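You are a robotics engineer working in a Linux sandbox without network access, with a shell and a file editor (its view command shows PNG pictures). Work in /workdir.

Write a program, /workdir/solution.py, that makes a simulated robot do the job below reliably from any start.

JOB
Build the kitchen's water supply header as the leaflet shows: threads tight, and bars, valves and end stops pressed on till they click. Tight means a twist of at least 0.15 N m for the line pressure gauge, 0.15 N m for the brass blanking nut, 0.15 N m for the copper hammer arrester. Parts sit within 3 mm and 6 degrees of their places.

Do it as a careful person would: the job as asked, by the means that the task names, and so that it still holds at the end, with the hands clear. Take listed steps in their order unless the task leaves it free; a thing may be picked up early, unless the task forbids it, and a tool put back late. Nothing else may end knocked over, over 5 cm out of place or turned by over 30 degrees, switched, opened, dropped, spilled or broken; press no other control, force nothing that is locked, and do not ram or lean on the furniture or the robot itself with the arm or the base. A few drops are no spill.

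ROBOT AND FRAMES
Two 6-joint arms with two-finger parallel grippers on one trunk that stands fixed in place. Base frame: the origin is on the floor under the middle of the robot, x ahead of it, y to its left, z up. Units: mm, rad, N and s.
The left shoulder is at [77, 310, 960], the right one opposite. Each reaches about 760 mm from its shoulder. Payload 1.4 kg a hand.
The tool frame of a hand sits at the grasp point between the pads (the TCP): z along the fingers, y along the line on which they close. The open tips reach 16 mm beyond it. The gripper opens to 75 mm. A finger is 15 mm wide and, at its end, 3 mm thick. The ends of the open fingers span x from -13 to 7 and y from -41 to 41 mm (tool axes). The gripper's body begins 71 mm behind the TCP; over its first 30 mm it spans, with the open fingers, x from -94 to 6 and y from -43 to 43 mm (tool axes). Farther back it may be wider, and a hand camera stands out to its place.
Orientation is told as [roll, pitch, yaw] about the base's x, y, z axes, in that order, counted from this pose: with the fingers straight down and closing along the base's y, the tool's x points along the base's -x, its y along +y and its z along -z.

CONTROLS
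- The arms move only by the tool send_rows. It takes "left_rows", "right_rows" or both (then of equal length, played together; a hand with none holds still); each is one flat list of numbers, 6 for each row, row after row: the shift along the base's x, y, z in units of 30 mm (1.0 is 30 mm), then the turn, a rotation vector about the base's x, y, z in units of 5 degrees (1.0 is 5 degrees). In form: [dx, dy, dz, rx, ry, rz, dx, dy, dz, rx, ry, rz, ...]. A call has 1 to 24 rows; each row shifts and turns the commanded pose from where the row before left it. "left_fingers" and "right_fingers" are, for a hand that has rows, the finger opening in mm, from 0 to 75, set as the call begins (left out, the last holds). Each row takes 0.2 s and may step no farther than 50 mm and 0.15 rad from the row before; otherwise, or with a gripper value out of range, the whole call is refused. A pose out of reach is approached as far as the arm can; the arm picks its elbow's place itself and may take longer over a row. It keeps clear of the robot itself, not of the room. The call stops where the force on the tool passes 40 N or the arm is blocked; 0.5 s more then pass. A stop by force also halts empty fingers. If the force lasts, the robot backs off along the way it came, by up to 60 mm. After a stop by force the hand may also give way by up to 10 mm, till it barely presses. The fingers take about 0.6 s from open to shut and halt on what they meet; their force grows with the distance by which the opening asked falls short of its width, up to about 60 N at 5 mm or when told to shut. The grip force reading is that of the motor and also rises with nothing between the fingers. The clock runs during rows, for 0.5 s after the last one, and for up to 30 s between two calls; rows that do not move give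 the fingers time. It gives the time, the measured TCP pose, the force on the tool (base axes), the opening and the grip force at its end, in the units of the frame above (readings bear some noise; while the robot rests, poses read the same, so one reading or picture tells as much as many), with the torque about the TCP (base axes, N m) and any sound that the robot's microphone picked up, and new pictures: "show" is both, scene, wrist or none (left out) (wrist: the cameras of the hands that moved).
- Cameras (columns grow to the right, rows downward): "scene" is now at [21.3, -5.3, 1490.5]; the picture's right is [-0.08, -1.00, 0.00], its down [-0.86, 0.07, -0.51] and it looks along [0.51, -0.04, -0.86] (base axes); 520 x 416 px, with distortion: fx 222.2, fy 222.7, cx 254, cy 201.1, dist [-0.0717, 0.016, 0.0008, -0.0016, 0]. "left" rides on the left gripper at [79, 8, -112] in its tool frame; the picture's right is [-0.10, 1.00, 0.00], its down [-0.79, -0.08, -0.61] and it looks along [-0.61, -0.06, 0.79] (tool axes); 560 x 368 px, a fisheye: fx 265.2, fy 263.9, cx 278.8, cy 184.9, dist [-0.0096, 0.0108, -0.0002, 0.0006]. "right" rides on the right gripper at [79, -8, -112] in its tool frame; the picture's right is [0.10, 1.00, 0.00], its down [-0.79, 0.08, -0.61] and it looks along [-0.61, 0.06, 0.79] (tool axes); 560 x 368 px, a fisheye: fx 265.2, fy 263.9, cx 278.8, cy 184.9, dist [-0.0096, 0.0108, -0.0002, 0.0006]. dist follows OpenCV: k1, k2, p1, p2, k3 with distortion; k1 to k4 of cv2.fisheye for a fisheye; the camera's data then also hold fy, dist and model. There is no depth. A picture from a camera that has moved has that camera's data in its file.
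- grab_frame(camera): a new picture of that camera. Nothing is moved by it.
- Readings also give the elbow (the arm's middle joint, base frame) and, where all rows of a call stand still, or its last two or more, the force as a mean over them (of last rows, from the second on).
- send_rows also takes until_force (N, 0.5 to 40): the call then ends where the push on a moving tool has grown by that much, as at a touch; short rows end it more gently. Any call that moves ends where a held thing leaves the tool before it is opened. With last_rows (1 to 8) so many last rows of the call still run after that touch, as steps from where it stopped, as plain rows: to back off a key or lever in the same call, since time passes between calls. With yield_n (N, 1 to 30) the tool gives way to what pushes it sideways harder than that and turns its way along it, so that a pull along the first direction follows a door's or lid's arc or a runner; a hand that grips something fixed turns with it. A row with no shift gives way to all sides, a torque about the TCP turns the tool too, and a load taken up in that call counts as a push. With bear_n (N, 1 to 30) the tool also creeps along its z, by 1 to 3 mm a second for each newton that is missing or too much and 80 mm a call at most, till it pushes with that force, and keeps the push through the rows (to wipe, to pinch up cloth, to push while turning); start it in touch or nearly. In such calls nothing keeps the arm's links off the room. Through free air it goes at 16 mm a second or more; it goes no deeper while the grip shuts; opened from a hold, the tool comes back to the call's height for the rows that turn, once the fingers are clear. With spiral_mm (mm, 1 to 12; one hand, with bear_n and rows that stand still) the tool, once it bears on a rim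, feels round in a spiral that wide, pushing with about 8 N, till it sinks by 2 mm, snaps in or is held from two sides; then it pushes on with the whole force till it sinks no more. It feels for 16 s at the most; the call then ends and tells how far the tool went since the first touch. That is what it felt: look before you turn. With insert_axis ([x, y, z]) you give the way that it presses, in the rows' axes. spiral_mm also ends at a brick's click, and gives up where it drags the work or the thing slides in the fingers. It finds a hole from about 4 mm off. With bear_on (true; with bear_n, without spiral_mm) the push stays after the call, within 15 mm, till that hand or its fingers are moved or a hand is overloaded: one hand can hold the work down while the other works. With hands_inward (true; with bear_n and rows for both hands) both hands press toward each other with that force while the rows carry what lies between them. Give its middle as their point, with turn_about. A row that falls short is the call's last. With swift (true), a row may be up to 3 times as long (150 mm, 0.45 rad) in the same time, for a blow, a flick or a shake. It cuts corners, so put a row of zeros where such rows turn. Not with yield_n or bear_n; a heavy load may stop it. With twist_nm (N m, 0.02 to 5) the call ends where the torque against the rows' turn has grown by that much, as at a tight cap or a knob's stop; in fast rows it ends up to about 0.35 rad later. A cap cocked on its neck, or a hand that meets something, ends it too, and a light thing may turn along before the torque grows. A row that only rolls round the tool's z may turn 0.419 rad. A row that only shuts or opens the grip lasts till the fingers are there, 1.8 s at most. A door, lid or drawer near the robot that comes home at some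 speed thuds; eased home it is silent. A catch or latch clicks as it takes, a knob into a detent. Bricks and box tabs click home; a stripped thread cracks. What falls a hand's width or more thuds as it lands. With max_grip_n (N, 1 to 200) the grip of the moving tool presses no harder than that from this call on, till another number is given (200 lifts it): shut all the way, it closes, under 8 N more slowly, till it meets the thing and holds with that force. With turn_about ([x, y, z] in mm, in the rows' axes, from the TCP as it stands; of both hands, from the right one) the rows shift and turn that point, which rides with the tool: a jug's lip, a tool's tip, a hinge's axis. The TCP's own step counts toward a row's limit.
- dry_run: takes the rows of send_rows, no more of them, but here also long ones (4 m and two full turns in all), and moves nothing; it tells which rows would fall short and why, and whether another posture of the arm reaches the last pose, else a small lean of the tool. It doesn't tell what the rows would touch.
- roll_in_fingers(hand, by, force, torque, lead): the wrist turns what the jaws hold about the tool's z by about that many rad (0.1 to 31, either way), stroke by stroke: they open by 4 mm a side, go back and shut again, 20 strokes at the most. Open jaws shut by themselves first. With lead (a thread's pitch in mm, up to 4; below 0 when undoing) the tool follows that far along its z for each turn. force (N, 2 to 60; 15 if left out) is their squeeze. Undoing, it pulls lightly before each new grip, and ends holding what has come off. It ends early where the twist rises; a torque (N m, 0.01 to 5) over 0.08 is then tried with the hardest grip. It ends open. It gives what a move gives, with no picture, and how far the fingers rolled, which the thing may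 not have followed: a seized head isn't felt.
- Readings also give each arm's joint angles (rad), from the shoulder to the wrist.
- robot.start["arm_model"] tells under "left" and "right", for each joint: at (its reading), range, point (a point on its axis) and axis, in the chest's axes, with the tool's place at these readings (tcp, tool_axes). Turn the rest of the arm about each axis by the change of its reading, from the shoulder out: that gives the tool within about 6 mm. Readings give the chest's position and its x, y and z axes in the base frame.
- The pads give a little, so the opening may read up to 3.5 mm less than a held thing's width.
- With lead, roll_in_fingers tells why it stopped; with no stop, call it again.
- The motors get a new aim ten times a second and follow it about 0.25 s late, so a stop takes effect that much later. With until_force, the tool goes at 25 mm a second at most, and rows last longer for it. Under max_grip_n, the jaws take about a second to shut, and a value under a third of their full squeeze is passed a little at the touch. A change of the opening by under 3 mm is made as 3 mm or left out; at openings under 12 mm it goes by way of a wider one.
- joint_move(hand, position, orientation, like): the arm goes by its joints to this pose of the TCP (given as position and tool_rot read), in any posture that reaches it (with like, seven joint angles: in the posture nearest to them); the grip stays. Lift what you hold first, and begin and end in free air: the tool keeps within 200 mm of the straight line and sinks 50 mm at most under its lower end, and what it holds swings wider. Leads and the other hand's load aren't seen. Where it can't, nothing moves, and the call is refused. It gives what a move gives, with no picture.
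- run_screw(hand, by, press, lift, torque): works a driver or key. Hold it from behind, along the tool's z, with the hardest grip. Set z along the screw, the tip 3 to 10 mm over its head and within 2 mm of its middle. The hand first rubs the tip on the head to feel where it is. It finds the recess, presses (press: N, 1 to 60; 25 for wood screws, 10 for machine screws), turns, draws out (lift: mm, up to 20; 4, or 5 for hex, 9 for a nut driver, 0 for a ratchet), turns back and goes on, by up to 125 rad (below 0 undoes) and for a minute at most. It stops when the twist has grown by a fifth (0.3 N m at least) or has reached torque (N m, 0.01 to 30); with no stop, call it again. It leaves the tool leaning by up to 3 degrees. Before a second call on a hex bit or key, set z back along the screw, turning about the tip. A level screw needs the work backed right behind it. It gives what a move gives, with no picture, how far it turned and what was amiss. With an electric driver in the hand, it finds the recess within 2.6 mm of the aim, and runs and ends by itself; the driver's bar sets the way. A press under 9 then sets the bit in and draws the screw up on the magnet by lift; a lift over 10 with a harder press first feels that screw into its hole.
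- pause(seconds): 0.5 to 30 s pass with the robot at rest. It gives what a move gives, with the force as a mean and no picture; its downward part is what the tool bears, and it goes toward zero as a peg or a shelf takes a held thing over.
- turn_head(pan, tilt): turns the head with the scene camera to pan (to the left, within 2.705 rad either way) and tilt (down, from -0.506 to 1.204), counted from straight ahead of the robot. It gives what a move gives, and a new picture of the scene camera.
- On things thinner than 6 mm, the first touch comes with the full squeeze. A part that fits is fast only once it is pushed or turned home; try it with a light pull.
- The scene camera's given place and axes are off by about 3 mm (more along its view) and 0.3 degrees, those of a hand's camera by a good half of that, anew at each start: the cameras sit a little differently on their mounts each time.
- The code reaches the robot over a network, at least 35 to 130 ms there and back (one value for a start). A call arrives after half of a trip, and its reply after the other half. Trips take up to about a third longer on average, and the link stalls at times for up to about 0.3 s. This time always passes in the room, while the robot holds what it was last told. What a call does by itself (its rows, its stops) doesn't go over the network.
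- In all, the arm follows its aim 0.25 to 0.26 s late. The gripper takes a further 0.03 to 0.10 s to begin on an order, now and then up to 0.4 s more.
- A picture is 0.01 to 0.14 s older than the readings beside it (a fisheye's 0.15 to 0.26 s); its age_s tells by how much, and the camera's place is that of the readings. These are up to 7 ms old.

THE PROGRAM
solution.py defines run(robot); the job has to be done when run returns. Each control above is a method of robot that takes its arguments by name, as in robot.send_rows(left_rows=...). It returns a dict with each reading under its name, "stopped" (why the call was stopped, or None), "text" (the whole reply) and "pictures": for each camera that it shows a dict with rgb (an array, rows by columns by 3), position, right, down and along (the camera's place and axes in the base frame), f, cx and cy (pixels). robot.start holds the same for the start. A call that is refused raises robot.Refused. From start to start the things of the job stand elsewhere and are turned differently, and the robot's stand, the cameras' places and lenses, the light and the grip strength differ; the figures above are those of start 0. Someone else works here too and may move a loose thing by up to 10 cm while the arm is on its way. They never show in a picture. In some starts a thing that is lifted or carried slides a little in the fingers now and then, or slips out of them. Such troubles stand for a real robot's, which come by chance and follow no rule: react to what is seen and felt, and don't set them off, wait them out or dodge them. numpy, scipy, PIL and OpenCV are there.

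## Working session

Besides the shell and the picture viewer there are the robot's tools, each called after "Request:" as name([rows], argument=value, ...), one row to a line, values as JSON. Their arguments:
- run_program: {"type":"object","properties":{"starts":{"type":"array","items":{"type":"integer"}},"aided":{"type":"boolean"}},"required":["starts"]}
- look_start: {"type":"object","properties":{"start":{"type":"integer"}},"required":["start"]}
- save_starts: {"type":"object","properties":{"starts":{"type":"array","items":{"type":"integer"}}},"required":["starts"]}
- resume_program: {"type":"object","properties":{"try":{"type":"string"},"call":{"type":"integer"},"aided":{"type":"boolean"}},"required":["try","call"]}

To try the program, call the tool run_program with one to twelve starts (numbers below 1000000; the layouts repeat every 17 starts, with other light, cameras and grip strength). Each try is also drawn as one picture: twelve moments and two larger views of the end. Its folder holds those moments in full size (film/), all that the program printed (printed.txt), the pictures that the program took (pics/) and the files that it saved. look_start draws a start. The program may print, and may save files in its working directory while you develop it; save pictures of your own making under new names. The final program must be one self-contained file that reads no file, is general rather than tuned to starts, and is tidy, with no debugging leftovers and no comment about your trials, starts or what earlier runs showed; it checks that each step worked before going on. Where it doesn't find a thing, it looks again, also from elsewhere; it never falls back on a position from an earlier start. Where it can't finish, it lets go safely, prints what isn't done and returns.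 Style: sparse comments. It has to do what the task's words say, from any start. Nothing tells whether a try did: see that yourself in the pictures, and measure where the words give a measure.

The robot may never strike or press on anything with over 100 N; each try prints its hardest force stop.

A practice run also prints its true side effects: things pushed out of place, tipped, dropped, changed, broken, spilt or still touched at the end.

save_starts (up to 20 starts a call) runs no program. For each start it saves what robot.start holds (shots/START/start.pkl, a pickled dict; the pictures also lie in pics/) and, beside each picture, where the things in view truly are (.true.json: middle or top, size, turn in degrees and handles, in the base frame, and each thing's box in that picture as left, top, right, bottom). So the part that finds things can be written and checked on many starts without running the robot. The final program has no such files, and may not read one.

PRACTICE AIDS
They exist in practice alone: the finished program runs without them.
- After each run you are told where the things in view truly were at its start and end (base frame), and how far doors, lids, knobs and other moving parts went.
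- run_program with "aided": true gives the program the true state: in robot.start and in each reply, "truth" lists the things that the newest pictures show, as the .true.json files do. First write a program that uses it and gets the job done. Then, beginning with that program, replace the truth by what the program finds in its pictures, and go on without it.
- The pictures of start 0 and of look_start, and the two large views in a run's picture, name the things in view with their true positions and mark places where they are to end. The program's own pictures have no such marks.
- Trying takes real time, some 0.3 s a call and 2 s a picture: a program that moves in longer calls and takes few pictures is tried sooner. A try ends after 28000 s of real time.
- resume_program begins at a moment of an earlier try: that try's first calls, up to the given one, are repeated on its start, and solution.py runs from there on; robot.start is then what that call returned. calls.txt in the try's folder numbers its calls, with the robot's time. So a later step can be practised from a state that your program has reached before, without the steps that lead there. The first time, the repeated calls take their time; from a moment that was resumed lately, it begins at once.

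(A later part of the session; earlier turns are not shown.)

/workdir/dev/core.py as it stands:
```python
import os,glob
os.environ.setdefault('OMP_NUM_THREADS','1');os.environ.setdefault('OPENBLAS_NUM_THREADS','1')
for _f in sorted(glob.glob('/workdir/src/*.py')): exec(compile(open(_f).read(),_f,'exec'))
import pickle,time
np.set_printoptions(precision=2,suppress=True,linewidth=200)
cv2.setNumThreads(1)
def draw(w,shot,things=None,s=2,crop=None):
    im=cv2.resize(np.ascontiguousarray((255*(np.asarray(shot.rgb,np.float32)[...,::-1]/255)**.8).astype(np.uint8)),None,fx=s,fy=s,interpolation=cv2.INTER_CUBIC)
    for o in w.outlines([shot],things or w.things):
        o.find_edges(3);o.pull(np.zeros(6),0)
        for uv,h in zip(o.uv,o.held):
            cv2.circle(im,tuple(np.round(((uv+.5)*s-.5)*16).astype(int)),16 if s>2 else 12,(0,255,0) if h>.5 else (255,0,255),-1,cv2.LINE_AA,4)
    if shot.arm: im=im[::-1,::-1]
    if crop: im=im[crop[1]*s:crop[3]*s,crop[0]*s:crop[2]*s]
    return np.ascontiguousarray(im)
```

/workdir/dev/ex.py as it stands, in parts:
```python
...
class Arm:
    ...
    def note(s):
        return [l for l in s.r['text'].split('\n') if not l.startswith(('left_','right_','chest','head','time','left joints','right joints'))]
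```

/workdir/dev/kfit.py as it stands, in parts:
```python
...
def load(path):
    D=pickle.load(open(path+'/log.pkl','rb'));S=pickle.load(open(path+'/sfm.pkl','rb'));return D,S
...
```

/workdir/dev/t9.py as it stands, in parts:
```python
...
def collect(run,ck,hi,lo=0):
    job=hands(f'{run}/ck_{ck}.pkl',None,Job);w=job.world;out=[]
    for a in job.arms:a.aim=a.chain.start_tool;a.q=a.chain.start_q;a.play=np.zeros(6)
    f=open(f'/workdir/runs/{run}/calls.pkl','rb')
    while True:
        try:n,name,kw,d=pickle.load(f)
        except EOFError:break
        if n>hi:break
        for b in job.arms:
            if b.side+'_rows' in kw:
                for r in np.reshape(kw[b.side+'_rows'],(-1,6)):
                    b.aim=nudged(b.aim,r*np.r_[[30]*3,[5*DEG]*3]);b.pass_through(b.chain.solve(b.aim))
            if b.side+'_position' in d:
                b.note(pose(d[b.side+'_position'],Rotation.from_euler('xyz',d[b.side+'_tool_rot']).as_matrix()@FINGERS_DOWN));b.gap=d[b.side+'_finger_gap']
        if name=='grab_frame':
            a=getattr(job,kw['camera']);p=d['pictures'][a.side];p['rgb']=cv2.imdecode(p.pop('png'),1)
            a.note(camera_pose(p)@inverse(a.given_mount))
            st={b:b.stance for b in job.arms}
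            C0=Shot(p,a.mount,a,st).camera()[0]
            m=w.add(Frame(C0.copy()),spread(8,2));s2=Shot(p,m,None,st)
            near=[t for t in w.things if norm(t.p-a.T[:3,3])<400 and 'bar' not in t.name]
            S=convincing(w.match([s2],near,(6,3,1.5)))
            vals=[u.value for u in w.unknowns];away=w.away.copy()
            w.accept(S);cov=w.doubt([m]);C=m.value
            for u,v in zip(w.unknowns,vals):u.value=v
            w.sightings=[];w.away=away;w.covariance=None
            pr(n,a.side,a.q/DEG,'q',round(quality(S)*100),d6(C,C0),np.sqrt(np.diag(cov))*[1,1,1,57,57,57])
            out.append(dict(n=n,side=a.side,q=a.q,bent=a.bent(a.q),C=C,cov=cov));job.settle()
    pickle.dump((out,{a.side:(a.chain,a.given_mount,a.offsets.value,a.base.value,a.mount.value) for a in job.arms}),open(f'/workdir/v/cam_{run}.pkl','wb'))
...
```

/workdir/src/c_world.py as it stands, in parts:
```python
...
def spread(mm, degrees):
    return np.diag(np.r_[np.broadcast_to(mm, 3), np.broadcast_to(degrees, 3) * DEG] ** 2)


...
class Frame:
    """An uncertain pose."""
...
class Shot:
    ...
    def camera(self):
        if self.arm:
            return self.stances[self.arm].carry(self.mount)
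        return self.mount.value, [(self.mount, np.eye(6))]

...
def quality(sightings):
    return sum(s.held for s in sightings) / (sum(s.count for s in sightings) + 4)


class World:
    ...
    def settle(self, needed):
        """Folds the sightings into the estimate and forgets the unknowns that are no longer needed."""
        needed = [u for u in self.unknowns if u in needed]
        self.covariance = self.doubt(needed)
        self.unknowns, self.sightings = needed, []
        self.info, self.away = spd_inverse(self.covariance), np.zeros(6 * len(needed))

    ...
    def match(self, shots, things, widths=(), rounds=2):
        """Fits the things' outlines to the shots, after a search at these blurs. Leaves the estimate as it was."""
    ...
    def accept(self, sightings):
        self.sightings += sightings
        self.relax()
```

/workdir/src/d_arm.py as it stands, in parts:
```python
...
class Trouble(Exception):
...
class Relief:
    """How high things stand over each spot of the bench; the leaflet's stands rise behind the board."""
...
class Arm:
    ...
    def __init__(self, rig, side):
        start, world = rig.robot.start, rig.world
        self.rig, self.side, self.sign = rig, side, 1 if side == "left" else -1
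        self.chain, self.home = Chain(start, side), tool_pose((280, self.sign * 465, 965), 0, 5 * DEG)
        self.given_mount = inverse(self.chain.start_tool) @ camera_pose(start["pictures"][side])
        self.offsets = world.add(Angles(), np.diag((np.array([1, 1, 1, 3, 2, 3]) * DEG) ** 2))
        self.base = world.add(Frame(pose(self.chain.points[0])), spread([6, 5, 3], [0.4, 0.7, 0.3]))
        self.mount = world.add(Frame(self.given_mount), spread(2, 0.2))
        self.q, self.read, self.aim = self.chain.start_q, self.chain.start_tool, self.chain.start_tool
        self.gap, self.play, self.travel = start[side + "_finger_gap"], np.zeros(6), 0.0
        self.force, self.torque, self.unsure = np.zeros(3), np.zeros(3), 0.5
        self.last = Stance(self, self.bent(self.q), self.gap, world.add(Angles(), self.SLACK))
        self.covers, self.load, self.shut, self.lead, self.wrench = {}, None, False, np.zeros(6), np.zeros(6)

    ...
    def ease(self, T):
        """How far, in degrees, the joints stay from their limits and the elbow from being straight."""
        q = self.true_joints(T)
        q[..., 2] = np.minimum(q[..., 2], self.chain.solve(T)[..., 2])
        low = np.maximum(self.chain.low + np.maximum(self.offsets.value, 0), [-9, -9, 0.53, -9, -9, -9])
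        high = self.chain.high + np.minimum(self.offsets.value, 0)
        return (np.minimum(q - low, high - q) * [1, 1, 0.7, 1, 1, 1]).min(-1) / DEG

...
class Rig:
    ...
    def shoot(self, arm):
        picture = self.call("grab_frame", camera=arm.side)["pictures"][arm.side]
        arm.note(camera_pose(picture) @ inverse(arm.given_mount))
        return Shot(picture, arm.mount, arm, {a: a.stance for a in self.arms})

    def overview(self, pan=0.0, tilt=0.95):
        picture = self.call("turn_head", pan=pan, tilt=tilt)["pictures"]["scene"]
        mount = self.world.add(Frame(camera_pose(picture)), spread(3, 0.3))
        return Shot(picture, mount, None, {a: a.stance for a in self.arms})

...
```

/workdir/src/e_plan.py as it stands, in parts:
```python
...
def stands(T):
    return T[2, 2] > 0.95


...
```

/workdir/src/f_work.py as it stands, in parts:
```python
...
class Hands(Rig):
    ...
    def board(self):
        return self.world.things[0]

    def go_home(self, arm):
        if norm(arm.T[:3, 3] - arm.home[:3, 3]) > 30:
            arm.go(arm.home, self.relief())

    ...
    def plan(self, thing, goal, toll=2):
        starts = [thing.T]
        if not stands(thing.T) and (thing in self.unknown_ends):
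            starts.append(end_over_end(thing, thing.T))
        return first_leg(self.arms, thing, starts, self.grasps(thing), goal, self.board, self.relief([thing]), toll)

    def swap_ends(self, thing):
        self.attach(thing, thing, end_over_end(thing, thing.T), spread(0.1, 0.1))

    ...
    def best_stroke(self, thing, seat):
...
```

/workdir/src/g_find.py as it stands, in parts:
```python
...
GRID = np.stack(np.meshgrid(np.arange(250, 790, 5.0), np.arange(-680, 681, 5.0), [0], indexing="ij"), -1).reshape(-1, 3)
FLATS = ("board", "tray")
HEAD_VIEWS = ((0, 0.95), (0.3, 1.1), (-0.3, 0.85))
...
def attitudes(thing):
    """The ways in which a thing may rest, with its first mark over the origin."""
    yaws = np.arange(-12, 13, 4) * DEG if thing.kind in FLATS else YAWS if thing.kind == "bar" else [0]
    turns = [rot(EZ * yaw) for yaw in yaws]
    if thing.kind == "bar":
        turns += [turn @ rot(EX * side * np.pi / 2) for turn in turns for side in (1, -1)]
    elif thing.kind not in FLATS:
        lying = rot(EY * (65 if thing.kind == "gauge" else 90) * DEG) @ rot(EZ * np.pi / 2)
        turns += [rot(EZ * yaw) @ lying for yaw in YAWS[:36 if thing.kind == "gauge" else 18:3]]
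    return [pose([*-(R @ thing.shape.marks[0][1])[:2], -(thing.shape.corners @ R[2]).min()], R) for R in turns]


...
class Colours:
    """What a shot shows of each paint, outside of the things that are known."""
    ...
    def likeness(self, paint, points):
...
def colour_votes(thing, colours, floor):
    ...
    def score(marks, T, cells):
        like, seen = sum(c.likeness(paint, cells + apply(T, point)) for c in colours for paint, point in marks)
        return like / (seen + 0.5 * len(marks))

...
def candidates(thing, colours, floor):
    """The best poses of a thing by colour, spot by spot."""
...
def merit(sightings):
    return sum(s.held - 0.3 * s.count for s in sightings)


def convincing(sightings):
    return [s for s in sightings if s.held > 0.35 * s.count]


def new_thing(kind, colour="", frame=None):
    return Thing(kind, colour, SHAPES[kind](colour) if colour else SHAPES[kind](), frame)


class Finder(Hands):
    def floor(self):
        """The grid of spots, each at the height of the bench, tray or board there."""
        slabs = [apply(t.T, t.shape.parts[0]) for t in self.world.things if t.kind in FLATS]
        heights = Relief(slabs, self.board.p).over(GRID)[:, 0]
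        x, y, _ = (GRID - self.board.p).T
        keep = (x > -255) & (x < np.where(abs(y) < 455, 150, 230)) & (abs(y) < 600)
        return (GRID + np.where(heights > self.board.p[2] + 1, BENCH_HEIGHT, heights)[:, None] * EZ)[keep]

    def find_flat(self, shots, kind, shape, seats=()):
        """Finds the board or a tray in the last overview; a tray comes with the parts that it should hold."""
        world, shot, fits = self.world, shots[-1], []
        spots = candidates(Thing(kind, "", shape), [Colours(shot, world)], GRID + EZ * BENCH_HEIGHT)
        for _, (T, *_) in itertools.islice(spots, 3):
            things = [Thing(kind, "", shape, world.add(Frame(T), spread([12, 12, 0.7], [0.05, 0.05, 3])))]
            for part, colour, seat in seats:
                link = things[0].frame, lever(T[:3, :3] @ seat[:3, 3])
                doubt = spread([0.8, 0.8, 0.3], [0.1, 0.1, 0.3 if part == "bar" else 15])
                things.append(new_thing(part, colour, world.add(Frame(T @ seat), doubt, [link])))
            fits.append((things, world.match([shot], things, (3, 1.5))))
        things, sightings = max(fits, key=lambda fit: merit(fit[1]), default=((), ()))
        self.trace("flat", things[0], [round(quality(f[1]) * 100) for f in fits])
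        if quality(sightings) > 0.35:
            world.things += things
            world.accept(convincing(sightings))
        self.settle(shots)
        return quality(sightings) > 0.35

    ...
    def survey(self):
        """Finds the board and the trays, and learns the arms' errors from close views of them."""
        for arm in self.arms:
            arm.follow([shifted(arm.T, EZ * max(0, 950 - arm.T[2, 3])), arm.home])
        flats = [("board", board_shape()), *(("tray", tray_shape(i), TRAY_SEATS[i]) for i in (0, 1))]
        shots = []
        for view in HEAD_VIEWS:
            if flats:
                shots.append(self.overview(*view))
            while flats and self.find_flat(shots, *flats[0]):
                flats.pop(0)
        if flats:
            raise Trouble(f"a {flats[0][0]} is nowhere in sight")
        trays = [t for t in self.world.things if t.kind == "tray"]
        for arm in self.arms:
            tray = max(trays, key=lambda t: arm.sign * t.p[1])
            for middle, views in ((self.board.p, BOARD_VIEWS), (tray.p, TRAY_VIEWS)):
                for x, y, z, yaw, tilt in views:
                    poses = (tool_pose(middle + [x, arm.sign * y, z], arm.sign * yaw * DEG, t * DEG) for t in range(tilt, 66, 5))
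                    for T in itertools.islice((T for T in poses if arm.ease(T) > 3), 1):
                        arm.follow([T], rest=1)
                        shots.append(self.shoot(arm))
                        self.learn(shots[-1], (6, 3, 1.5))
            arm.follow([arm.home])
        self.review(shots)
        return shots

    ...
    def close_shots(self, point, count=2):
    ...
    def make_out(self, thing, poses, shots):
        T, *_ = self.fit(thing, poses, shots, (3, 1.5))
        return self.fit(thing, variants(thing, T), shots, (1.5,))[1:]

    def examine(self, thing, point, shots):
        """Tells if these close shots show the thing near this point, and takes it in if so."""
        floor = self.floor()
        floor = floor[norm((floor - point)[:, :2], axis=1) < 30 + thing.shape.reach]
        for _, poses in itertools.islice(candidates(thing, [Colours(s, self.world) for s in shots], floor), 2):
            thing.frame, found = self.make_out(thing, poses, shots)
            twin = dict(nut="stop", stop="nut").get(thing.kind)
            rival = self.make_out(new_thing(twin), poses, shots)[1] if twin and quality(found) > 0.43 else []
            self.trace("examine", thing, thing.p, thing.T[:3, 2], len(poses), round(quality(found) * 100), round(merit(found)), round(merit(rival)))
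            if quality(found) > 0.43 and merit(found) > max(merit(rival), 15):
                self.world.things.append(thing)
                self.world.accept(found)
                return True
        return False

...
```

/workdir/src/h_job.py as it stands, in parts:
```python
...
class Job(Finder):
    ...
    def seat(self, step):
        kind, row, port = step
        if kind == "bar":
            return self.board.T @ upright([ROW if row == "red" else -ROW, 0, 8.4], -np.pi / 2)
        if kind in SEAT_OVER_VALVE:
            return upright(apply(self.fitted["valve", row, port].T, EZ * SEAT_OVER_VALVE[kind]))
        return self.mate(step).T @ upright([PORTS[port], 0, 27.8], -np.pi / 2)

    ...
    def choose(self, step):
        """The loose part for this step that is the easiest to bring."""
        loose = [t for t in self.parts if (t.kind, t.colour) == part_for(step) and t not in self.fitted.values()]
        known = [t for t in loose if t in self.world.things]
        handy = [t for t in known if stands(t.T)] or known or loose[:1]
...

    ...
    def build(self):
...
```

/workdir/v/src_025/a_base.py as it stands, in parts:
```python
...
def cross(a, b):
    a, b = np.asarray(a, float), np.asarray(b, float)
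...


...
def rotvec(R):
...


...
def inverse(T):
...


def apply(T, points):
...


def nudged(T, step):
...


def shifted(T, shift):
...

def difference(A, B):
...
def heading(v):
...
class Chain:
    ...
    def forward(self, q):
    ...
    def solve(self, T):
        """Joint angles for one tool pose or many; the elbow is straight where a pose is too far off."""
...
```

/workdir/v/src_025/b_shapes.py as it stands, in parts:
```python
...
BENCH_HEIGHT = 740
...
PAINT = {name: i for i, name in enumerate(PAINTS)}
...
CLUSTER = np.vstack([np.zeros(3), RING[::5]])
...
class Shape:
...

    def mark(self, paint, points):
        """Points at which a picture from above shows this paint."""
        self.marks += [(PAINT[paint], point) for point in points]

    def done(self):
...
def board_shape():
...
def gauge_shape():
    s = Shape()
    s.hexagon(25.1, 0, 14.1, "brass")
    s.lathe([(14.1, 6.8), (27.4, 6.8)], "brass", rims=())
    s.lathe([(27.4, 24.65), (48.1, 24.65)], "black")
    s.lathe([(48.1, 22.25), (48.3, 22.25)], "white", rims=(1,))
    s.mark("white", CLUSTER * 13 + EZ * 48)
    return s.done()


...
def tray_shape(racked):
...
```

```bash
cd /workdir; python3 - <<'EOF'
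p='/workdir/src/g_find.py';s=open(p).read()
a=s.index("        heights = Relief(slabs");a=s.rindex("        slabs = [",0,a);b=s.index("    def find_flat")
s=s[:a]+'''        x, y, _ = (GRID - self.board.p).T
        grid = GRID[(x > -255) & (x < np.where(abs(y) < 455, 150, 230)) & (abs(y) < 600)] + EZ * BENCH_HEIGHT
        for flat in (t for t in self.world.things if t.kind in FLATS):
            grid[(abs(apply(inverse(flat.T), grid)) < flat.shape.parts[0].max(0))[:, :2].all(1), 2] = flat.p[2]
        return grid

'''+s[b:]
s=s.replace("(T for T in poses if arm.ease(T) > 3)","(T for T in poses if arm.ease(T) > 7)")
a=s.index("    def examine(");
s=s[:a]+'''    def take_in(self, thing, poses, shots):
        """Tells if these close shots show the thing at one of these poses, and takes it in if so."""
        thing.frame, found = self.make_out(thing, poses, shots)
        twin = dict(nut="stop", stop="nut").get(thing.kind)
        rival = self.make_out(new_thing(twin), poses, shots)[1] if twin and quality(found) > 0.43 else []
        self.trace("examine", thing, thing.p, thing.T[:3, 2], len(poses), round(quality(found) * 100), round(merit(found)), round(merit(rival)))
        seen = quality(found) > 0.43 and merit(found) > max(merit(rival), 15)
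        if seen:
            self.world.things.append(thing)
            self.world.accept(found)
        return seen

    def spots(self, thing, shots, point, radius, count):
        """The likeliest spots for a thing around a point, by the colours in these shots."""
        floor = self.floor()
        floor = floor[norm((floor - point)[:, :2], axis=1) < radius + thing.shape.reach]
        return list(itertools.islice(candidates(thing, [Colours(s, self.world) for s in shots], floor), count)) if shots else []

    def searches(self):
        """Sets of shots of the whole bench, each more thorough than the last."""
        for view in HEAD_VIEWS[:2]:
            for arm in self.arms:
                self.go_home(arm)
            yield [self.overview(*view)]
        for side, x in itertools.product((1, -1), (-160, 30)):
            yield [shot for y in (40, 200, 360, 500)
                   for shot in self.close_shots(np.array([self.board.p[0] + x, side * y, BENCH_HEIGHT + 20]), 1)]

    def find(self, thing, shots=()):
        """Looks for a thing: where it was last seen, around there or in these shots, and then everywhere."""
        centre, radius, tried = self.board.p, np.inf, []
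        if thing.frame:
            last = thing.T
            centre, radius = apply(last, thing.shape.middle), 130
            shots = self.close_shots(centre)
            if shots and self.take_in(thing, [last], shots):
                return self.settle()
            thing.frame = Frame(last)
        if thing.kind == "valve":
            self.unknown_ends.add(thing)
        for wide in itertools.chain([shots], self.searches()):
            for point, _ in self.spots(thing, wide, centre, radius, 3):
                if all(norm(point - other) > 20 for other in tried):
                    tried.append(point)
                    close = self.close_shots(point)
                    seen = any(self.take_in(thing, poses, close) for _, poses in self.spots(thing, close, point, 30, 2))
                    self.settle(shots)
                    if seen:
                        return
            radius = np.inf
        thing.frame = None
        raise Trouble(f"the {thing.name} can't be found")
'''
s=s.replace("            thing.frame = Frame(last)\n","")
s=s.replace('''        lying = rot(EY * (65 if thing.kind == "gauge" else 90) * DEG) @ rot(EZ * np.pi / 2)
        turns += [rot(EZ * yaw) @ lying for yaw in YAWS[:36 if thing.kind == "gauge" else 18:3]]
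''','''        tips, yaws = ((66, 90), YAWS[::3]) if thing.kind == "gauge" else ((90,), YAWS[:18:3])
        turns += [rot(EZ * yaw) @ rot(EY * tip * DEG) @ rot(EZ * np.pi / 2) for yaw in yaws for tip in tips]
        turns += [rot(EX * np.pi)] * (thing.kind == "gauge")
''')
s=s.replace('''sum(c.likeness(paint, cells + apply(T, point)) for c in colours for paint, point in marks)''',
'''sum(np.max([c.likeness(paint, cells + apply(T, point)) for paint in paints], 0)
                         for c in colours for paints, point in marks)''')
open(p,'w').write(s)
p='/workdir/src/b_shapes.py';s=open(p).read()
s=s.replace('''    def mark(self, paint, points):
        """Points at which a picture from above shows this paint."""
        self.marks += [(PAINT[paint], point) for point in points]
''','''    def mark(self, paints, points):
        """Points at which a picture from above shows one of these paints."""
        self.marks += [([PAINT[paint] for paint in paints.split()], point) for point in points]
''')
s=s.replace('''    s.mark("white", CLUSTER * 13 + EZ * 48)
''','''    s.mark("white black", CLUSTER * 14 + EZ * 40)
    s.mark("brass white", [(0, 0, 7)])
''')
open(p,'w').write(s)
EOF
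cat > dev/harness.py <<'EOF'
from core import *
import core,io,sys,traceback
SKIP=('taken','stops so far','stopped in','left_','right_','chest','head','time','left joints','right joints','truth')
def notes(r): return [l for l in r['text'].split('\n') if not l.startswith(SKIP)]
class Tap:
    """Logs calls; counts them for checkpoints."""
    def __init__(s,robot,n=0,verbose=False):
        s._r=robot;s.start=robot.start;s.Refused=robot.Refused;s.n=n;s.f=open('calls.pkl','wb');s.verbose=verbose;s.last=None;s.truth=None;s.t=0
        s._log('start',{},robot.start)
    def _log(s,name,kw,r):
        d={k:v for k,v in r.items() if k!='pictures'}
        d['pictures']={c:{**{k:v for k,v in p.items() if k!='rgb'},'png':cv2.imencode('.png',p['rgb'])[1]} for c,p in (r.get('pictures') or {}).items()}
        pickle.dump((s.n,name,kw,d),s.f);s.f.flush()
    def __getattr__(s,name):
        def f(**kw):
            s.n+=1;r=getattr(s._r,name)(**kw);s._log(name,kw,r);s.last=r;s.t=r.get('time',s.t)
            if r.get('truth'):s.truth=r['truth']
            if s.verbose and name!='grab_frame' and (notes(r) or r['stopped']):print(f'  #{s.n}',r['stopped'] or '',notes(r))
            return r
        return f
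def readlog(path):
    out=[];f=open(path+'/calls.pkl','rb')
    while True:
        try:n,name,kw,d=pickle.load(f)
        except Exception:return out
        for p in d['pictures'].values():p['rgb']=cv2.imdecode(p.pop('png'),1)
        out.append((n,name,kw,d))
def save(job,name):
    robot=job.robot;job.robot=None;k=job.known_grasps;job.known_grasps={}
    Shot.__getstate__=lambda s:{**s.__dict__,'blurs':{}}
    pickle.dump((robot.n,job),open(f'ck_{name}.pkl','wb'));job.robot=robot;job.known_grasps=k
    print(f'== checkpoint {name} at call {robot.n} t={robot.t} cpu',round(time.process_time()),flush=True)
def hands(path,robot=None,cls=None):
    n,job=pickle.load(open(path if path.startswith('/') else '/workdir/runs/'+path,'rb'))
    job.robot=Tap(robot,n,True) if robot else None
    job.__class__=Job;job.known_grasps={}
    for k,v in dict(clicked=set(),unknown_ends={t for t in job.world.things if t.kind=='valve' and not stands(t.T)}).items():job.__dict__.setdefault(k,v)
    for a in job.arms:a.__dict__.setdefault('shut',False)
    for t in {*job.world.things,*job.__dict__.get('parts',())}:
        t.shape=board_shape() if t.kind=='board' else tray_shape(len(t.shape.parts)>4) if t.kind=='tray' else new_thing(t.kind,t.colour).shape
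    return job
def pr(*a): print(*[np.round(x,1) if isinstance(x,(np.ndarray,float,np.floating)) else x for x in a],flush=True)
def d6(A,B): return difference(A,B)*[1,1,1,57.3,57.3,57.3]
def named(rig,n,k=0): return [t for t in rig.world.things if t.name==n][k]
def yt(T): return round(heading(cross(T[:3,1],EZ))/DEG),round(np.arctan2(-T[2,0],-T[2,2])/DEG),*([round(np.arcsin(T[2,1])/DEG)] if abs(T[2,1])>.05 else [])
def leg(L,t): pr('LEG',t.name,L.arm.side,L.final,L.cost,'h',apply(L.grasp,PINCH),'from',yt(L.start@L.grasp),'to',yt(L.end@L.grasp),L.end[:3,3],L.end[:3,2])
SPOTS={}
def _shown(s,shot,things):
    cv2.imwrite(f'ov_{s.robot.n:04d}_{shot.arm.side}.jpg',draw(s.world,shot),[cv2.IMWRITE_JPEG_QUALITY,80])
    for t in things:
        pr(f'  #{s.robot.n} look',t.name,'q',SPOTS.get(t),t.p,rotvec(t.T[:3,:3])/DEG,*(['inhand',apply(inverse(t.frame.value),PINCH),yt(inverse(t.frame.value))] if t.holder else []))
def _trace(s,tag,t,*a):
    if tag=='save':return save(s,t if isinstance(t,str) else '%02d'%STEPS.index(t))
    if tag=='leg':return leg(a[0],t)
    if tag=='spot':SPOTS[t]=a[0];return
    if tag=='review':return print(t.name,a[0],end='; ')
    pr(f'  #{s.robot.n} t={s.robot.t}',tag,getattr(t,'name',None) or t.side,*[x*[1,1,1,57.3,57.3,57.3] if np.shape(x)==(6,) and tag!='check' else np.ravel(x) if np.ndim(x)>1 else x for x in a])
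Hands.trace=_trace;Hands.shown=_shown
def full(robot,ck=None,then=None,upto=None):
    out=sys.stdout;sys.stdout=open('log.txt','w',buffering=1);t0=time.time()
    job=hands(ck,robot,Job) if ck else Job(Tap(robot,0,True))
    if upto:
        mount=Job.mount
        def limited(s,step):
            if STEPS.index(step)>upto or os.path.exists('/workdir/HALT'):raise KeyboardInterrupt
            mount(s,step)
        Job.mount=limited
    rec=Job.recover
    def recover(s,e,*a):
        print(f'!! #{s.robot.n} t={s.robot.t}',repr(e));print(f'#{s.robot.n}',str(e)[:90],file=out)
        if os.path.exists('/workdir/HALT'):raise KeyboardInterrupt
        rec(s,e,*a)
    Job.recover=recover
    try: (then or Job.build)(job)
    except Trouble as e: print('GAVE UP',e,file=out)
    except KeyboardInterrupt: pass
    except Exception: traceback.print_exc(file=sys.stdout);print(traceback.format_exc()[-500:],file=out)
    import resource
    print('DONE',len(job.fitted),'of',len(STEPS),'t',job.robot.t,'cpu',round(time.process_time()),'real',round(time.time()-t0),'MB',resource.getrusage(0).ru_maxrss//1024,file=out)
def freefit(job,a,tag=''):
    w=job.world;shot=job.shoot(a);C0=shot.camera()[0]
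    m=w.add(Frame(C0.copy()),spread(8,2));s2=copy.copy(shot);s2.mount,s2.arm=m,None
    near=[t for t in w.things if norm(t.p-a.T[:3,3])<400 and 'bar' not in t.name and not t.holder]
    S=convincing(w.match([s2],near,(6,3,1.5)))
    vals=[u.value for u in w.unknowns];away=w.away.copy()
    w.accept(S);C=m.value
    for u,v in zip(w.unknowns,vals):u.value=v
    w.sightings=[];w.away=away;w.covariance=None;job.settle()
    pr(tag,job.robot.n,job.robot.t,a.side,a.q/DEG,(a.chain.solve(a.aim)-a.q)/DEG,'q',round(quality(S)*100),d6(C,C0))
EOF
cat > dev/t5.py <<'EOF'
from harness import *
def sim(path,flip=False):
    job=hands(path);w=job.world;print('==',path,job.board.p)
    job.fitted=getattr(job,'fitted',{});job.parts=[t for t in w.things if t.kind not in FLATS]
    for step in STEPS:
        if step in job.fitted:continue
        t0=time.time();t=job.choose(step);goal=job.seat(step);txt=''
        for again in range(1+(flip and t.kind=='valve' and step[2]==0)):
            if again:job.swap_ends(t);txt+=' FLIP'
            for k,toll in enumerate((2,3,4,6,8,12,16,24)):
                L=job.plan(t,goal,toll)
                txt+=f' {L.arm.side[0]}{"" if stands(t.T) else "U" if t.T[2,2]<-.9 else "L"} c{L.cost:.1f} h{apply(L.grasp,PINCH)[2]:.0f}{"E"*int(abs(L.grasp[2,1])>.8)} {yt(L.start@L.grasp)}>{yt(L.end@L.grasp)}'
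                t.frame.value=L.end
                if L.final or not np.isfinite(L.cost):break
        if t.kind in THREADED:
            a,g,ang=job.best_stroke(t,goal);txt+=f' stroke {a.side[0]} {ang/DEG:.0f} {yt(g)} h{apply(g,PINCH)[2]:.0f}'
        job.fitted[step]=t
        if '-v' in sys.argv or t.kind in THREADED or L.cost>3 or k or 'L' in txt:print(t.name,txt,round(time.time()-t0,1))
for a in sys.argv[1:]:
    if a[0]!='-':sim(a,'-f' in sys.argv)
EOF
cd dev; python3 t5.py 025_start74/ck_stock.pkl -v; python3 t5.py 025_start67/ck_stock.pkl 025_start80/ck_stock.pkl -f; ls /workdir/runs/02[2-5]*/ck_* | head -50 | tr '\n' ' '
```

```text
== 025_start74/ck_stock.pkl [588.43  -0.56 757.5 ]
red bar  l c0.4 h41 (64, 45)>(-20, 45) 0.2
blue bar  r c2.7 h41 (-110, 27)>(50, 35) r c0.2 h41 (-60, 30)>(30, 30) 0.4
nut  r c1.6 h17 (-5, 50)>(40, 50) stroke r 90 (70, 55) h20 0.4
gauge  r c0.3 h39 (55, 35)>(50, 35) stroke r 120 (80, 35) h39 0.2
red valve  r c2.9 h52 (68, 70)>(-20, 70) 0.1
red valve  rL c8.6 h59 (10, -4)>(80, 68) l c0.5 h40 (-50, 40)>(-20, 40) 5.0
blue valve  r c0.6 h40 (76, 45)>(-10, 45) 0.5
blue valve  r c0.4 h40 (76, 30)>(-10, 30) 0.3
blue valve  r c2.3 h40 (66, 65)>(-20, 65) 0.1
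arrester  l c2.6 h45 (3, 25)>(0, 25) r c0.4 h45 (40, 45)>(40, 45) stroke r 90 (70, 55) h45 1.5
red pipe  l c0.5 h52 (-59, 50)>(-30, 50) 0.3
red pipe  r c0.9 h52 (66, 60)>(30, 60) 0.1
blue pipe  r c0.3 h52 (-56, 40)>(30, 40) 0.5
blue pipe  r c0.3 h52 (-19, 30)>(30, 30) 0.3
blue pipe  r c0.4 h52 (0, 45)>(30, 45) 0.1
stop  l c1.3 h20 (-67, 50)>(-30, 50) 0.7
stop  l c1.2 h20 (-44, 50)>(-20, 50) 0.5
stop  l c1.1 h20 (46, 35)>(-40, 35) 0.5
stop  l c1.2 h20 (-7, 40)>(-30, 40) 0.3
stop  l c1.0 h20 (-76, 30)>(-20, 30) 0.1
== 025_start67/ck_stock.pkl [540.65  -1.79 757.42]
nut  l c2.2 h17 (-80, 50)>(0, 50) stroke r 90 (70, 50) h17 0.4
gauge  l c0.3 h39 (23, 35)>(-30, 35) stroke r 120 (80, 20) h39 0.3
red valve  r c2.5 h40 (-23, 20)>(110, 20) l c0.4 h40 (-110, 35)>(-10, 35) FLIP lU c11.4 h2 (-90, 75)>(60, -15) lL c6.0 h59 (-120, -30)>(0, 60) l c0.4 h40 (-110, 35)>(-20, 35) 15.0
blue valve  r c0.8 h40 (63, 60)>(-20, 60) FLIP lU c9.9 h2 (80, -60)>(-60, 30) rL c3.3 h59 (-60, -15)>(100, 75) 8.8
arrester  l c1.8 h75 (34, 50)>(-20, 50) stroke r 90 (70, 40) h45 0.2
== 025_start80/ck_stock.pkl [586.63   1.86 757.5 ]
nut  l c1.8 h17 (-57, 55)>(0, 55) stroke r 90 (70, 55) h20 0.4
gauge  r c0.4 h39 (35, 35)>(50, 35) stroke r 120 (80, 35) h39 0.2
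red valve  r c2.8 h40 (54, 20)>(-30, 20) l c0.5 h40 (-10, 45)>(-20, 45) 1.0
red valve  rL c10.1 h29E (-3, 5)>(120, 0) lL c3.9 h59 (-150, -15, 10)>(-80, 75) FLIP lU c0.4 h46 (-20, 45)>(-20, 45) 5.5
blue valve  rL c9.6 h29E (-1, 38)>(120, 40) lL c2.4 h56 (30, -15)>(-90, 75) FLIP lU c0.3 h46 (-20, 30)>(-20, 30) 5.4
arrester  l c2.6 h45 (1, 25)>(-70, 25) r c0.4 h45 (50, 45)>(40, 45) stroke r 90 (70, 55) h60 1.0
/workdir/runs/022_start40/ck_found.pkl /workdir/runs/022_start40/ck_survey.pkl /workdir/runs/022_start43/ck_found.pkl /workdir/runs/022_start43/ck_survey.pkl /workdir/runs/022_start46/ck_found.pkl /workdir/runs/022_start46/ck_survey.pkl /workdir/runs/022_start48/ck_found.pkl /workdir/runs/022_start48/ck_survey.pkl /workdir/runs/023_start48/ck_tip.pkl /workdir/runs/024_start50/ck_stock.pkl /workdir/runs/024_start52/ck_stock.pkl /workdir/runs/024_start57/ck_stock.pkl /workdir/runs/024_start63/ck_stock.pkl /workdir/runs/025_start67/ck_00.pkl /workdir/runs/025_start67/ck_01.pkl /workdir/runs/025_start67/ck_02.pkl /workdir/runs/025_start67/ck_stock.pkl /workdir/runs/025_start69/ck_00.pkl /workdir/runs/025_start69/ck_01.pkl /workdir/runs/025_start69/ck_02.pkl /workdir/runs/025_start69/ck_03.pkl /workdir/runs/025_start69/ck_04.pkl /workdir/runs/025_start69/ck_05.pkl /workdir/runs/025_start69/ck_06.pkl /workdir/runs/025_start69/ck_07.pkl /workdir/runs/025_start69/ck_08.pkl /workdir/runs/025_start69/ck_09.pkl /workdir/runs/025_start69/ck_10.pkl /workdir/runs/025_start69/ck_11.pkl /workdir/runs/025_start69/ck_12.pkl /workdir/runs/025_start69/ck_13.pkl /workdir/runs/025_start69/ck_14.pkl /workdir/runs/025_start69/ck_stock.pkl /workdir/runs/025_start74/ck_00.pkl /workdir/runs/025_start74/ck_stock.pkl /workdir/runs/025_start80/ck_00.pkl /workdir/runs/025_start80/ck_01.pkl /workdir/runs/025_start80/ck_02.pkl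 /workdir/runs/025_start80/ck_03.pkl /workdir/runs/025_start80/ck_04.pkl /workdir/runs/025_start80/ck_stock.pkl 
```

```bash
cd /workdir; cat > dev/mock.py <<'EOF'
"""Smoke test: a robot that follows its aim exactly, pictures that always agree."""
from harness import *
class Mock:
    class Refused(Exception):pass
    def __init__(s,job):s.job=job;s.n=0;s.t=0;s.aim={a:a.aim for a in job.arms};s.gap={a:a.gap for a in job.arms}
    def send_rows(s,**k):
        s.n+=1;r=dict(text='',stopped=None)
        for a in s.job.arms:
            if a.side+'_rows' in k:
                rows=np.reshape(k[a.side+'_rows'],(-1,6));assert 0<len(rows)<=24;s.t+=.2*len(rows)+.6
                for x in rows*np.r_[[30]*3,[5*DEG]*3]:s.aim[a]=nudged(s.aim[a],x)
                if a.side+'_fingers' in k:s.gap[a]=k[a.side+'_fingers'] or 58
                if a.wrench[2]<-13 and a.load and a.load.kind!='pipe':r['text']='heard: snap'
                T=a.chain.forward(a.q+0)[0] if a.wrench[2]<-4.5 else s.aim[a]
                if a.wrench[2]<0 and a.wrench[2]>=-4.5 and a.load and a.load.kind=='bar':T=s.aim[a]
                r.update({a.side+'_position':T[:3,3],a.side+'_tool_rot':Rotation.from_matrix(T[:3,:3]@FINGERS_DOWN).as_euler('xyz'),a.side+'_finger_gap':s.gap[a],a.side+'_wrist_force':np.zeros(3),a.side+'_ft_torque':[0,0,.6]})
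        return r
job=hands(sys.argv[1]);job.robot=Mock(job);job.parts=[t for t in job.world.things if t.kind not in FLATS];job.fitted={}
blank=readlog('/workdir/runs/025_start67')[0][3]['pictures']
def shoot(s,arm):
    s.robot.n+=1;s.robot.t+=1.1;return Shot({**blank[arm.side],'rgb':np.zeros((368,560,3),np.uint8)},arm.mount,arm,{a:a.stance for a in s.arms})
Job.shoot=shoot;sp=Job.spot
Job.spot=lambda s,*a:sp(s,*a) or True
Hands.shown=lambda *a:None
tr=Hands.trace
Hands.trace=lambda s,tag,*a:None if tag in('save','turn','screw') else tr(s,tag,*a)
ip=Job.in_place;Job.in_place=lambda s,*a:ip(s,*a) or True
job.build()
EOF
cd dev; time python3 mock.py 025_start74/ck_stock.pkl 2>&1 | cut -c1-150 | grep -v press | tail -70
```

```text
  #737 t=885.1999999999967 lower nut 8 [-1.4 -2.8  0. ] [-26.  -14.4 -31.6  -3.1   6.6  -0.6]
  #746 t=895.0999999999966 lower nut 9 [2.1 2.8 0. ] [-23.   -9.2 -32.4  -3.    6.7  -0.1]
  #747 t=896.1999999999966 lower nut 9 [2.1 2.8 0. ] [-23.   -9.2 -32.4  -3.    6.7  -0.1]
  #756 t=906.0999999999965 lower nut 10 [-2.6 -2.5  0. ] [-27.7 -14.3 -33.7  -3.2   6.8  -0.6]
  #757 t=907.1999999999965 lower nut 10 [-2.6 -2.5  0. ] [-27.7 -14.3 -33.7  -3.2   6.8  -0.6]
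  #766 t=916.8999999999963 lower nut 11 [2.9 2.  0. ] [-21.1 -11.4 -32.7  -3.3   6.5  -0.5]
  #767 t=917.9999999999964 lower nut 11 [2.9 2.  0. ] [-21.1 -11.4 -32.7  -3.3   6.5  -0.5]
the nut doesn't go in
LEG nut right True 1.4 h [ 0.  0. 17.] from (150, -38) to (40, 53) [638.3 -30.7 793.7] [-0. -0.  1.]
  #796 t=962.2999999999956 lower nut 0 [0. 0. 0.] [-24.7 -11.3 -30.4  -2.9   6.7  -0.3]
  #797 t=963.3999999999957 lower nut 0 [0. 0. 0.] [-24.7 -11.3 -30.4  -2.9   6.7  -0.3]
  #806 t=973.2999999999955 lower nut 1 [-0. -0.  0.] [-24.5 -12.9 -32.2  -3.2   6.7  -0.7]
  #807 t=974.3999999999955 lower nut 1 [-0. -0.  0.] [-24.5 -12.9 -32.2  -3.2   6.7  -0.7]
  #816 t=984.0999999999954 lower nut 2 [0.5 0.2 0. ] [-24.1 -12.7 -32.5  -3.3   6.8  -0.7]
  #817 t=985.1999999999954 lower nut 2 [0.5 0.2 0. ] [-24.1 -12.7 -32.5  -3.3   6.8  -0.7]
  #826 t=994.8999999999952 lower nut 3 [-0.8 -0.1  0. ] [-25.3 -13.2 -32.4  -3.2   6.8  -0.7]
  #827 t=995.9999999999952 lower nut 3 [-0.8 -0.1  0. ] [-25.3 -13.2 -32.4  -3.2   6.8  -0.7]
  #836 t=1005.699999999995 lower nut 4 [ 1.  -0.3  0. ] [-24.3 -12.6 -33.1  -3.3   6.8  -0.6]
  #837 t=1006.7999999999951 lower nut 4 [ 1.  -0.3  0. ] [-24.3 -12.6 -33.1  -3.3   6.8  -0.6]
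  #846 t=1016.4999999999949 lower nut 5 [-0.8  0.9  0. ] [-25.  -12.7 -32.6  -3.4   6.6  -0.6]
  #847 t=1017.5999999999949 lower nut 5 [-0.8  0.9  0. ] [-25.  -12.7 -32.6  -3.4   6.6  -0.6]
  #856 t=1027.2999999999947 lower nut 6 [ 0.3 -1.7  0. ] [-25.  -13.1 -32.5  -3.2   6.8  -0.6]
  #857 t=1028.3999999999946 lower nut 6 [ 0.3 -1.7  0. ] [-25.  -13.1 -32.5  -3.2   6.8  -0.6]
  #866 t=1038.0999999999945 lower nut 7 [0.6 2.5 0. ] [-24.7 -10.1 -33.1  -3.1   6.8  -0.2]
  #867 t=1039.1999999999944 lower nut 7 [0.6 2.5 0. ] [-24.7 -10.1 -33.1  -3.1   6.8  -0.2]
  #876 t=1049.099999999994 lower nut 8 [-1.4 -2.8  0. ] [-26.5 -14.8 -32.4  -3.2   6.8  -0.6]
  #877 t=1050.199999999994 lower nut 8 [-1.4 -2.8  0. ] [-26.5 -14.8 -32.4  -3.2   6.8  -0.6]
  #886 t=1060.0999999999935 lower nut 9 [2.2 2.7 0. ] [-23.2  -9.7 -33.2  -3.1   6.9  -0.2]
  #887 t=1061.1999999999935 lower nut 9 [2.2 2.7 0. ] [-23.2  -9.7 -33.2  -3.1   6.9  -0.2]
  #896 t=1071.099999999993 lower nut 10 [-2.6 -2.4  0. ] [-28.  -15.  -34.5  -3.3   7.   -0.7]
  #897 t=1072.199999999993 lower nut 10 [-2.6 -2.4  0. ] [-28.  -15.  -34.5  -3.3   7.   -0.7]
  #906 t=1081.8999999999928 lower nut 11 [2.9 1.9 0. ] [-21.4 -12.  -33.5  -3.4   6.7  -0.6]
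  #907 t=1082.9999999999927 lower nut 11 [2.9 1.9 0. ] [-21.4 -12.  -33.5  -3.4   6.7  -0.6]
the nut doesn't go in
LEG nut right True 1.6 h [ 0.  0. 17.] from (-40, 50) to (40, 50) [638.3 -30.7 793.7] [-0. -0.  1.]
  #935 t=1121.499999999992 lower nut 0 [0. 0. 0.] [-23.5 -10.8 -28.8  -2.8   6.3  -0.1]
  #936 t=1122.599999999992 lower nut 0 [0. 0. 0.] [-23.5 -10.8 -28.8  -2.8   6.3  -0.1]
  #945 t=1132.4999999999916 lower nut 1 [-0. -0.  0.] [-23.7 -12.8 -31.2  -3.3   6.4  -0.5]
  #946 t=1133.5999999999915 lower nut 1 [-0. -0.  0.] [-23.7 -12.8 -31.2  -3.3   6.4  -0.5]
  #955 t=1143.2999999999913 lower nut 2 [0.5 0.2 0. ] [-23.5 -12.5 -31.7  -3.3   6.5  -0.5]
  #956 t=1144.3999999999912 lower nut 2 [0.5 0.2 0. ] [-23.5 -12.5 -31.7  -3.3   6.5  -0.5]
  #965 t=1154.099999999991 lower nut 3 [-0.8 -0.1  0. ] [-24.9 -12.6 -31.7  -3.3   6.5  -0.5]
  #966 t=1155.199999999991 lower nut 3 [-0.8 -0.1  0. ] [-24.9 -12.6 -31.7  -3.3   6.5  -0.5]
  #975 t=1164.8999999999908 lower nut 4 [ 1.  -0.2  0. ] [-23.4 -13.1 -32.3  -3.2   6.7  -0.7]
  #976 t=1165.9999999999907 lower nut 4 [ 1.  -0.2  0. ] [-23.4 -13.1 -32.3  -3.2   6.7  -0.7]
  #985 t=1175.6999999999905 lower nut 5 [-0.8  0.9  0. ] [-24.8 -12.  -31.8  -3.3   6.5  -0.5]
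  #986 t=1176.7999999999904 lower nut 5 [-0.8  0.9  0. ] [-24.8 -12.  -31.8  -3.3   6.5  -0.5]
  #995 t=1186.4999999999902 lower nut 6 [ 0.3 -1.7  0. ] [-23.8 -14.2 -31.7  -3.1   6.6  -0.7]
  #996 t=1187.5999999999901 lower nut 6 [ 0.3 -1.7  0. ] [-23.8 -14.2 -31.7  -3.1   6.6  -0.7]
  #1005 t=1197.29999999999 lower nut 7 [0.5 2.5 0. ] [-24.6  -9.1 -32.2  -3.    6.7  -0.1]
  #1006 t=1198.3999999999899 lower nut 7 [0.5 2.5 0. ] [-24.6  -9.1 -32.2  -3.    6.7  -0.1]
  #1015 t=1208.2999999999895 lower nut 8 [-1.4 -2.8  0. ] [-25.6 -15.2 -31.5  -3.1   6.6  -0.7]
  #1016 t=1209.3999999999894 lower nut 8 [-1.4 -2.8  0. ] [-25.6 -15.2 -31.5  -3.1   6.6  -0.7]
  #1025 t=1219.299999999989 lower nut 9 [2.1 2.8 0. ] [-23.1  -8.9 -32.4  -3.    6.7  -0.1]
  #1026 t=1220.399999999989 lower nut 9 [2.1 2.8 0. ] [-23.1  -8.9 -32.4  -3.    6.7  -0.1]
  #1035 t=1230.2999999999886 lower nut 10 [-2.6 -2.5  0. ] [-27.3 -15.2 -33.7  -3.2   6.8  -0.7]
  #1036 t=1231.3999999999885 lower nut 10 [-2.6 -2.5  0. ] [-27.3 -15.2 -33.7  -3.2   6.8  -0.7]
  #1045 t=1241.0999999999883 lower nut 11 [2.9 2.  0. ] [-21.2 -11.3 -32.6  -3.2   6.6  -0.5]
  #1046 t=1242.1999999999882 lower nut 11 [2.9 2.  0. ] [-21.2 -11.3 -32.6  -3.2   6.6  -0.5]
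the nut doesn't go in
Traceback (most recent call last):
  File "/workdir/dev/mock.py", line 28, in <module>
    job.build()
    ~~~~~~~~~^^
  File "/workdir/src/h_job.py", line 165, in build
    self.mount(step)
    ~~~~~~~~~~^^^^^^
  File "/workdir/src/h_job.py", line 157, in mount
    raise Trouble(f"{describe(step)} won't go on")
core.Trouble: the nut at port 3 of the red bar won't go on
real	1m8.709s
user	1m8.254s
sys	0m0.353s
```

```bash
cd /workdir; python3 - <<'EOF'
s=open('dev/mock.py').read()
s=s.replace("T=a.chain.forward(a.q+0)[0] if a.wrench[2]<-4.5 else s.aim[a]","T=s.aim[a]")
s=s.replace("job.build()","""tq=Arm.torques;Arm.torques=lambda s,J,T,w:tq(s,J,T,0*w);Arm.SAG=Arm.SAG*0
de=Job.descend;cnt=[0]
def descend(s,arm,T):
    cnt[0]+=1;de(s,arm,shifted(T,-EZ*(7 if cnt[0]%3 else -1)))
Job.descend=descend
job.build()""")
open('dev/mock.py','w').write(s)
EOF
cd dev; time python3 mock.py 025_start74/ck_stock.pkl > /tmp/o.txt 2>&1; cut -c1-150 /tmp/o.txt | grep -v "press\|lower" | tail -60
```

```text
LEG red bar left True 0.4 h [-30.   0.  41.] from (64, 45) to (-20, 45) [638.4  -0.7 765.9] [-0. -0.  1.]
  #33 t=49.699999999999996 check red bar [-0. -0.  0.  0.  0. -0.] [ 0. -0. -0.]
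LEG blue bar right False 2.7 h [-30.   0.  41.] from (-110, 27) to (50, 35) [ 518.4 -510.6  739.5] [0. 0. 1.]
LEG blue bar right True 0.2 h [30.  0. 41.] from (-60, 30) to (30, 30) [538.4  -0.4 765.9] [-0. -0.  1.]
  #85 t=129.89999999999992 check blue bar [-0. -0.  0.  0.  0. -0.] [ 0. -0. -0.]
LEG nut right True 1.6 h [ 0.  0. 17.] from (-5, 50) to (40, 50) [638.3 -30.7 793.7] [-0. -0.  1.]
  #108 t=159.9 stroke nut right [ 0.  0. 20.] 90.0 57
the nut has left its thread
  #137 t=211.1000000000001 examine nut [640.4 -28.7 810.1] [-0.  0.  1.] 1 0 -40 0
Traceback (most recent call last):
  File "/workdir/dev/mock.py", line 33, in <module>
    job.build()
    ~~~~~~~~~^^
  File "/workdir/src/h_job.py", line 165, in build
    self.mount(step)
    ~~~~~~~~~~^^^^^^
  File "/workdir/src/h_job.py", line 151, in mount
    self.find(thing)
    ~~~~~~~~~^^^^^^^
  File "/workdir/src/g_find.py", line 276, in find
    for wide in itertools.chain([shots], self.searches()):
                ~~~~~~~~~~~~~~~^^^^^^^^^^^^^^^^^^^^^^^^^^
  File "/workdir/src/g_find.py", line 260, in searches
    yield [self.overview(*view)]
           ~~~~~~~~~~~~~^^^^^^^
  File "/workdir/src/d_arm.py", line 281, in overview
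    picture = self.call("turn_head", pan=pan, tilt=tilt)["pictures"]["scene"]
              ~~~~~~~~~^^^^^^^^^^^^^^^^^^^^^^^^^^^^^^^^^
  File "/workdir/src/d_arm.py", line 262, in call
    reply = getattr(self.robot, name)(**arguments)
            ~~~~~~~^^^^^^^^^^^^^^^^^^
AttributeError: 'Mock' object has no attribute 'turn_head'
real	0m14.527s
user	0m14.310s
sys	0m0.212s
```

```bash
cd /workdir; grep -n "nut" /tmp/o.txt | cut -c1-150 | head; sed -i "s/if tag in('save','turn','screw')/if tag in('save','turn')/" dev/mock.py; cd dev; python3 mock.py 025_start74/ck_stock.pkl 2>&1 | grep "screw" | head
```

```text
16:LEG nut right True 1.6 h [ 0.  0. 17.] from (-5, 50) to (40, 50) [638.3 -30.7 793.7] [-0. -0.  1.]
17:  #102 t=152.10000000000002 lower nut 0 [0. 0. 0.] [-0.7  0.2  7.4 -0.1  0.2  0.3]
18:  #103 t=153.20000000000002 lower nut 0 [0. 0. 0.] [-0.7  0.2  7.4 -0.1  0.2  0.3]
19:  #108 t=159.9 stroke nut right [ 0.  0. 20.] 90.0 57
20:the nut has left its thread
21:  #137 t=211.1000000000001 examine nut [640.4 -28.7 810.1] [-0.  0.  1.] 1 0 -40 0
  #120 t=178.40000000000006 screw nut 1 17.5 0 90.0 3.4
  #124 t=186.60000000000008 screw nut 2 17.1 0 180.0 6.0
  #128 t=194.8000000000001 screw nut 3 16.8 0 270.0 6.0
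```

```bash
cd /workdir; sed -i "s/tq(s,J,T,0\*w)/0*tq(s,J,T,0*w)/" dev/mock.py; cd dev; time python3 mock.py 025_start74/ck_stock.pkl > /tmp/o.txt 2>&1; cut -c1-150 /tmp/o.txt | grep -v "press\|lower\|screw" | tail -48
```

```text
LEG red bar left True 0.4 h [-30.   0.  41.] from (64, 45) to (-20, 45) [638.4  -0.7 765.9] [-0. -0.  1.]
  #33 t=48.3 check red bar [-0. -0.  0.  0.  0. -0.] [ 0. -0. -0.]
LEG blue bar right False 2.7 h [-30.   0.  41.] from (-110, 27) to (50, 35) [ 518.4 -510.6  739.5] [0. 0. 1.]
LEG blue bar right True 0.2 h [30.  0. 41.] from (-60, 30) to (30, 30) [538.4  -0.4 765.9] [-0. -0.  1.]
  #84 t=126.49999999999994 check blue bar [-0. -0.  0.  0.  0. -0.] [ 0. -0. -0.]
LEG nut right True 1.6 h [ 0.  0. 17.] from (-5, 50) to (40, 50) [638.3 -30.7 793.7] [-0. -0.  1.]
  #107 t=156.50000000000006 stroke nut right [ 0.  0. 20.] 90.0 57
LEG gauge right True 0.3 h [ 0.  0. 39.] from (55, 35) to (50, 35) [538.1 -90.4 793.6] [-0. -0.  1.]
  #262 t=431.20000000000056 stroke gauge right [ 0.  0. 39.] 120.0 75
LEG red valve right True 2.9 h [ 0.  0. 52.] from (68, 70) to (-20, 70) [638.5  29.3 793.7] [-0. -0.  1.]
  #341 t=568.2000000000003 check red valve [0. 0. 0.] [ 0. -0.  0.]
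LEG red valve right False 8.6 h [-0.8  2.3 59.2] from (10, -4) to (80, 68) [438.4  -0.6 739.5] [0. 0. 1.]
LEG red valve left True 0.5 h [ 0.  0. 40.] from (-40, 40) to (-10, 40) [638.7  89.3 793.8] [-0. -0.  1.]
  #385 t=635.2999999999993 check red valve [0. 0. 0.] [ 0. -0.  0.]
LEG blue valve right True 0.6 h [ 0.  0. 40.] from (76, 45) to (-10, 45) [538.5  29.6 793.7] [-0. -0.  1.]
  #412 t=675.6999999999989 check blue valve [0. 0. 0.] [ 0. -0.  0.]
LEG blue valve right True 0.4 h [ 0.  0. 40.] from (76, 30) to (-10, 30) [538.3 -30.4 793.7] [-0. -0.  1.]
the blue valve sits badly in the fingers
LEG blue valve right True 0.4 h [ 0.  0. 40.] from (-20, 35) to (-10, 35) [538.3 -30.4 793.7] [-0. -0.  1.]
the blue valve sits badly in the fingers
LEG blue valve right True 0.4 h [ 0.  0. 40.] from (-20, 35) to (-10, 35) [538.3 -30.4 793.7] [-0. -0.  1.]
the blue valve sits badly in the fingers
LEG blue valve right True 0.4 h [ 0.  0. 40.] from (-20, 35) to (-10, 35) [538.3 -30.4 793.7] [-0. -0.  1.]
the blue valve sits badly in the fingers
LEG blue valve right True 0.4 h [ 0.  0. 40.] from (-20, 35) to (-10, 35) [538.3 -30.4 793.7] [-0. -0.  1.]
the blue valve sits badly in the fingers
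LEG blue valve right True 0.4 h [ 0.  0. 40.] from (-20, 35) to (-10, 35) [538.3 -30.4 793.7] [-0. -0.  1.]
the blue valve sits badly in the fingers
LEG blue valve right True 0.4 h [ 0.  0. 40.] from (-20, 35) to (-10, 35) [538.3 -30.4 793.7] [-0. -0.  1.]
the blue valve sits badly in the fingers
Traceback (most recent call last):
  File "/workdir/dev/mock.py", line 33, in <module>
    job.build()
    ~~~~~~~~~^^
  File "/workdir/src/h_job.py", line 165, in build
    self.mount(step)
    ~~~~~~~~~~^^^^^^
  File "/workdir/src/h_job.py", line 157, in mount
    raise Trouble(f"{describe(step)} won't go on")
core.Trouble: the valve at port 3 of the blue bar won't go on
real	0m48.240s
user	0m47.963s
sys	0m0.235s
```

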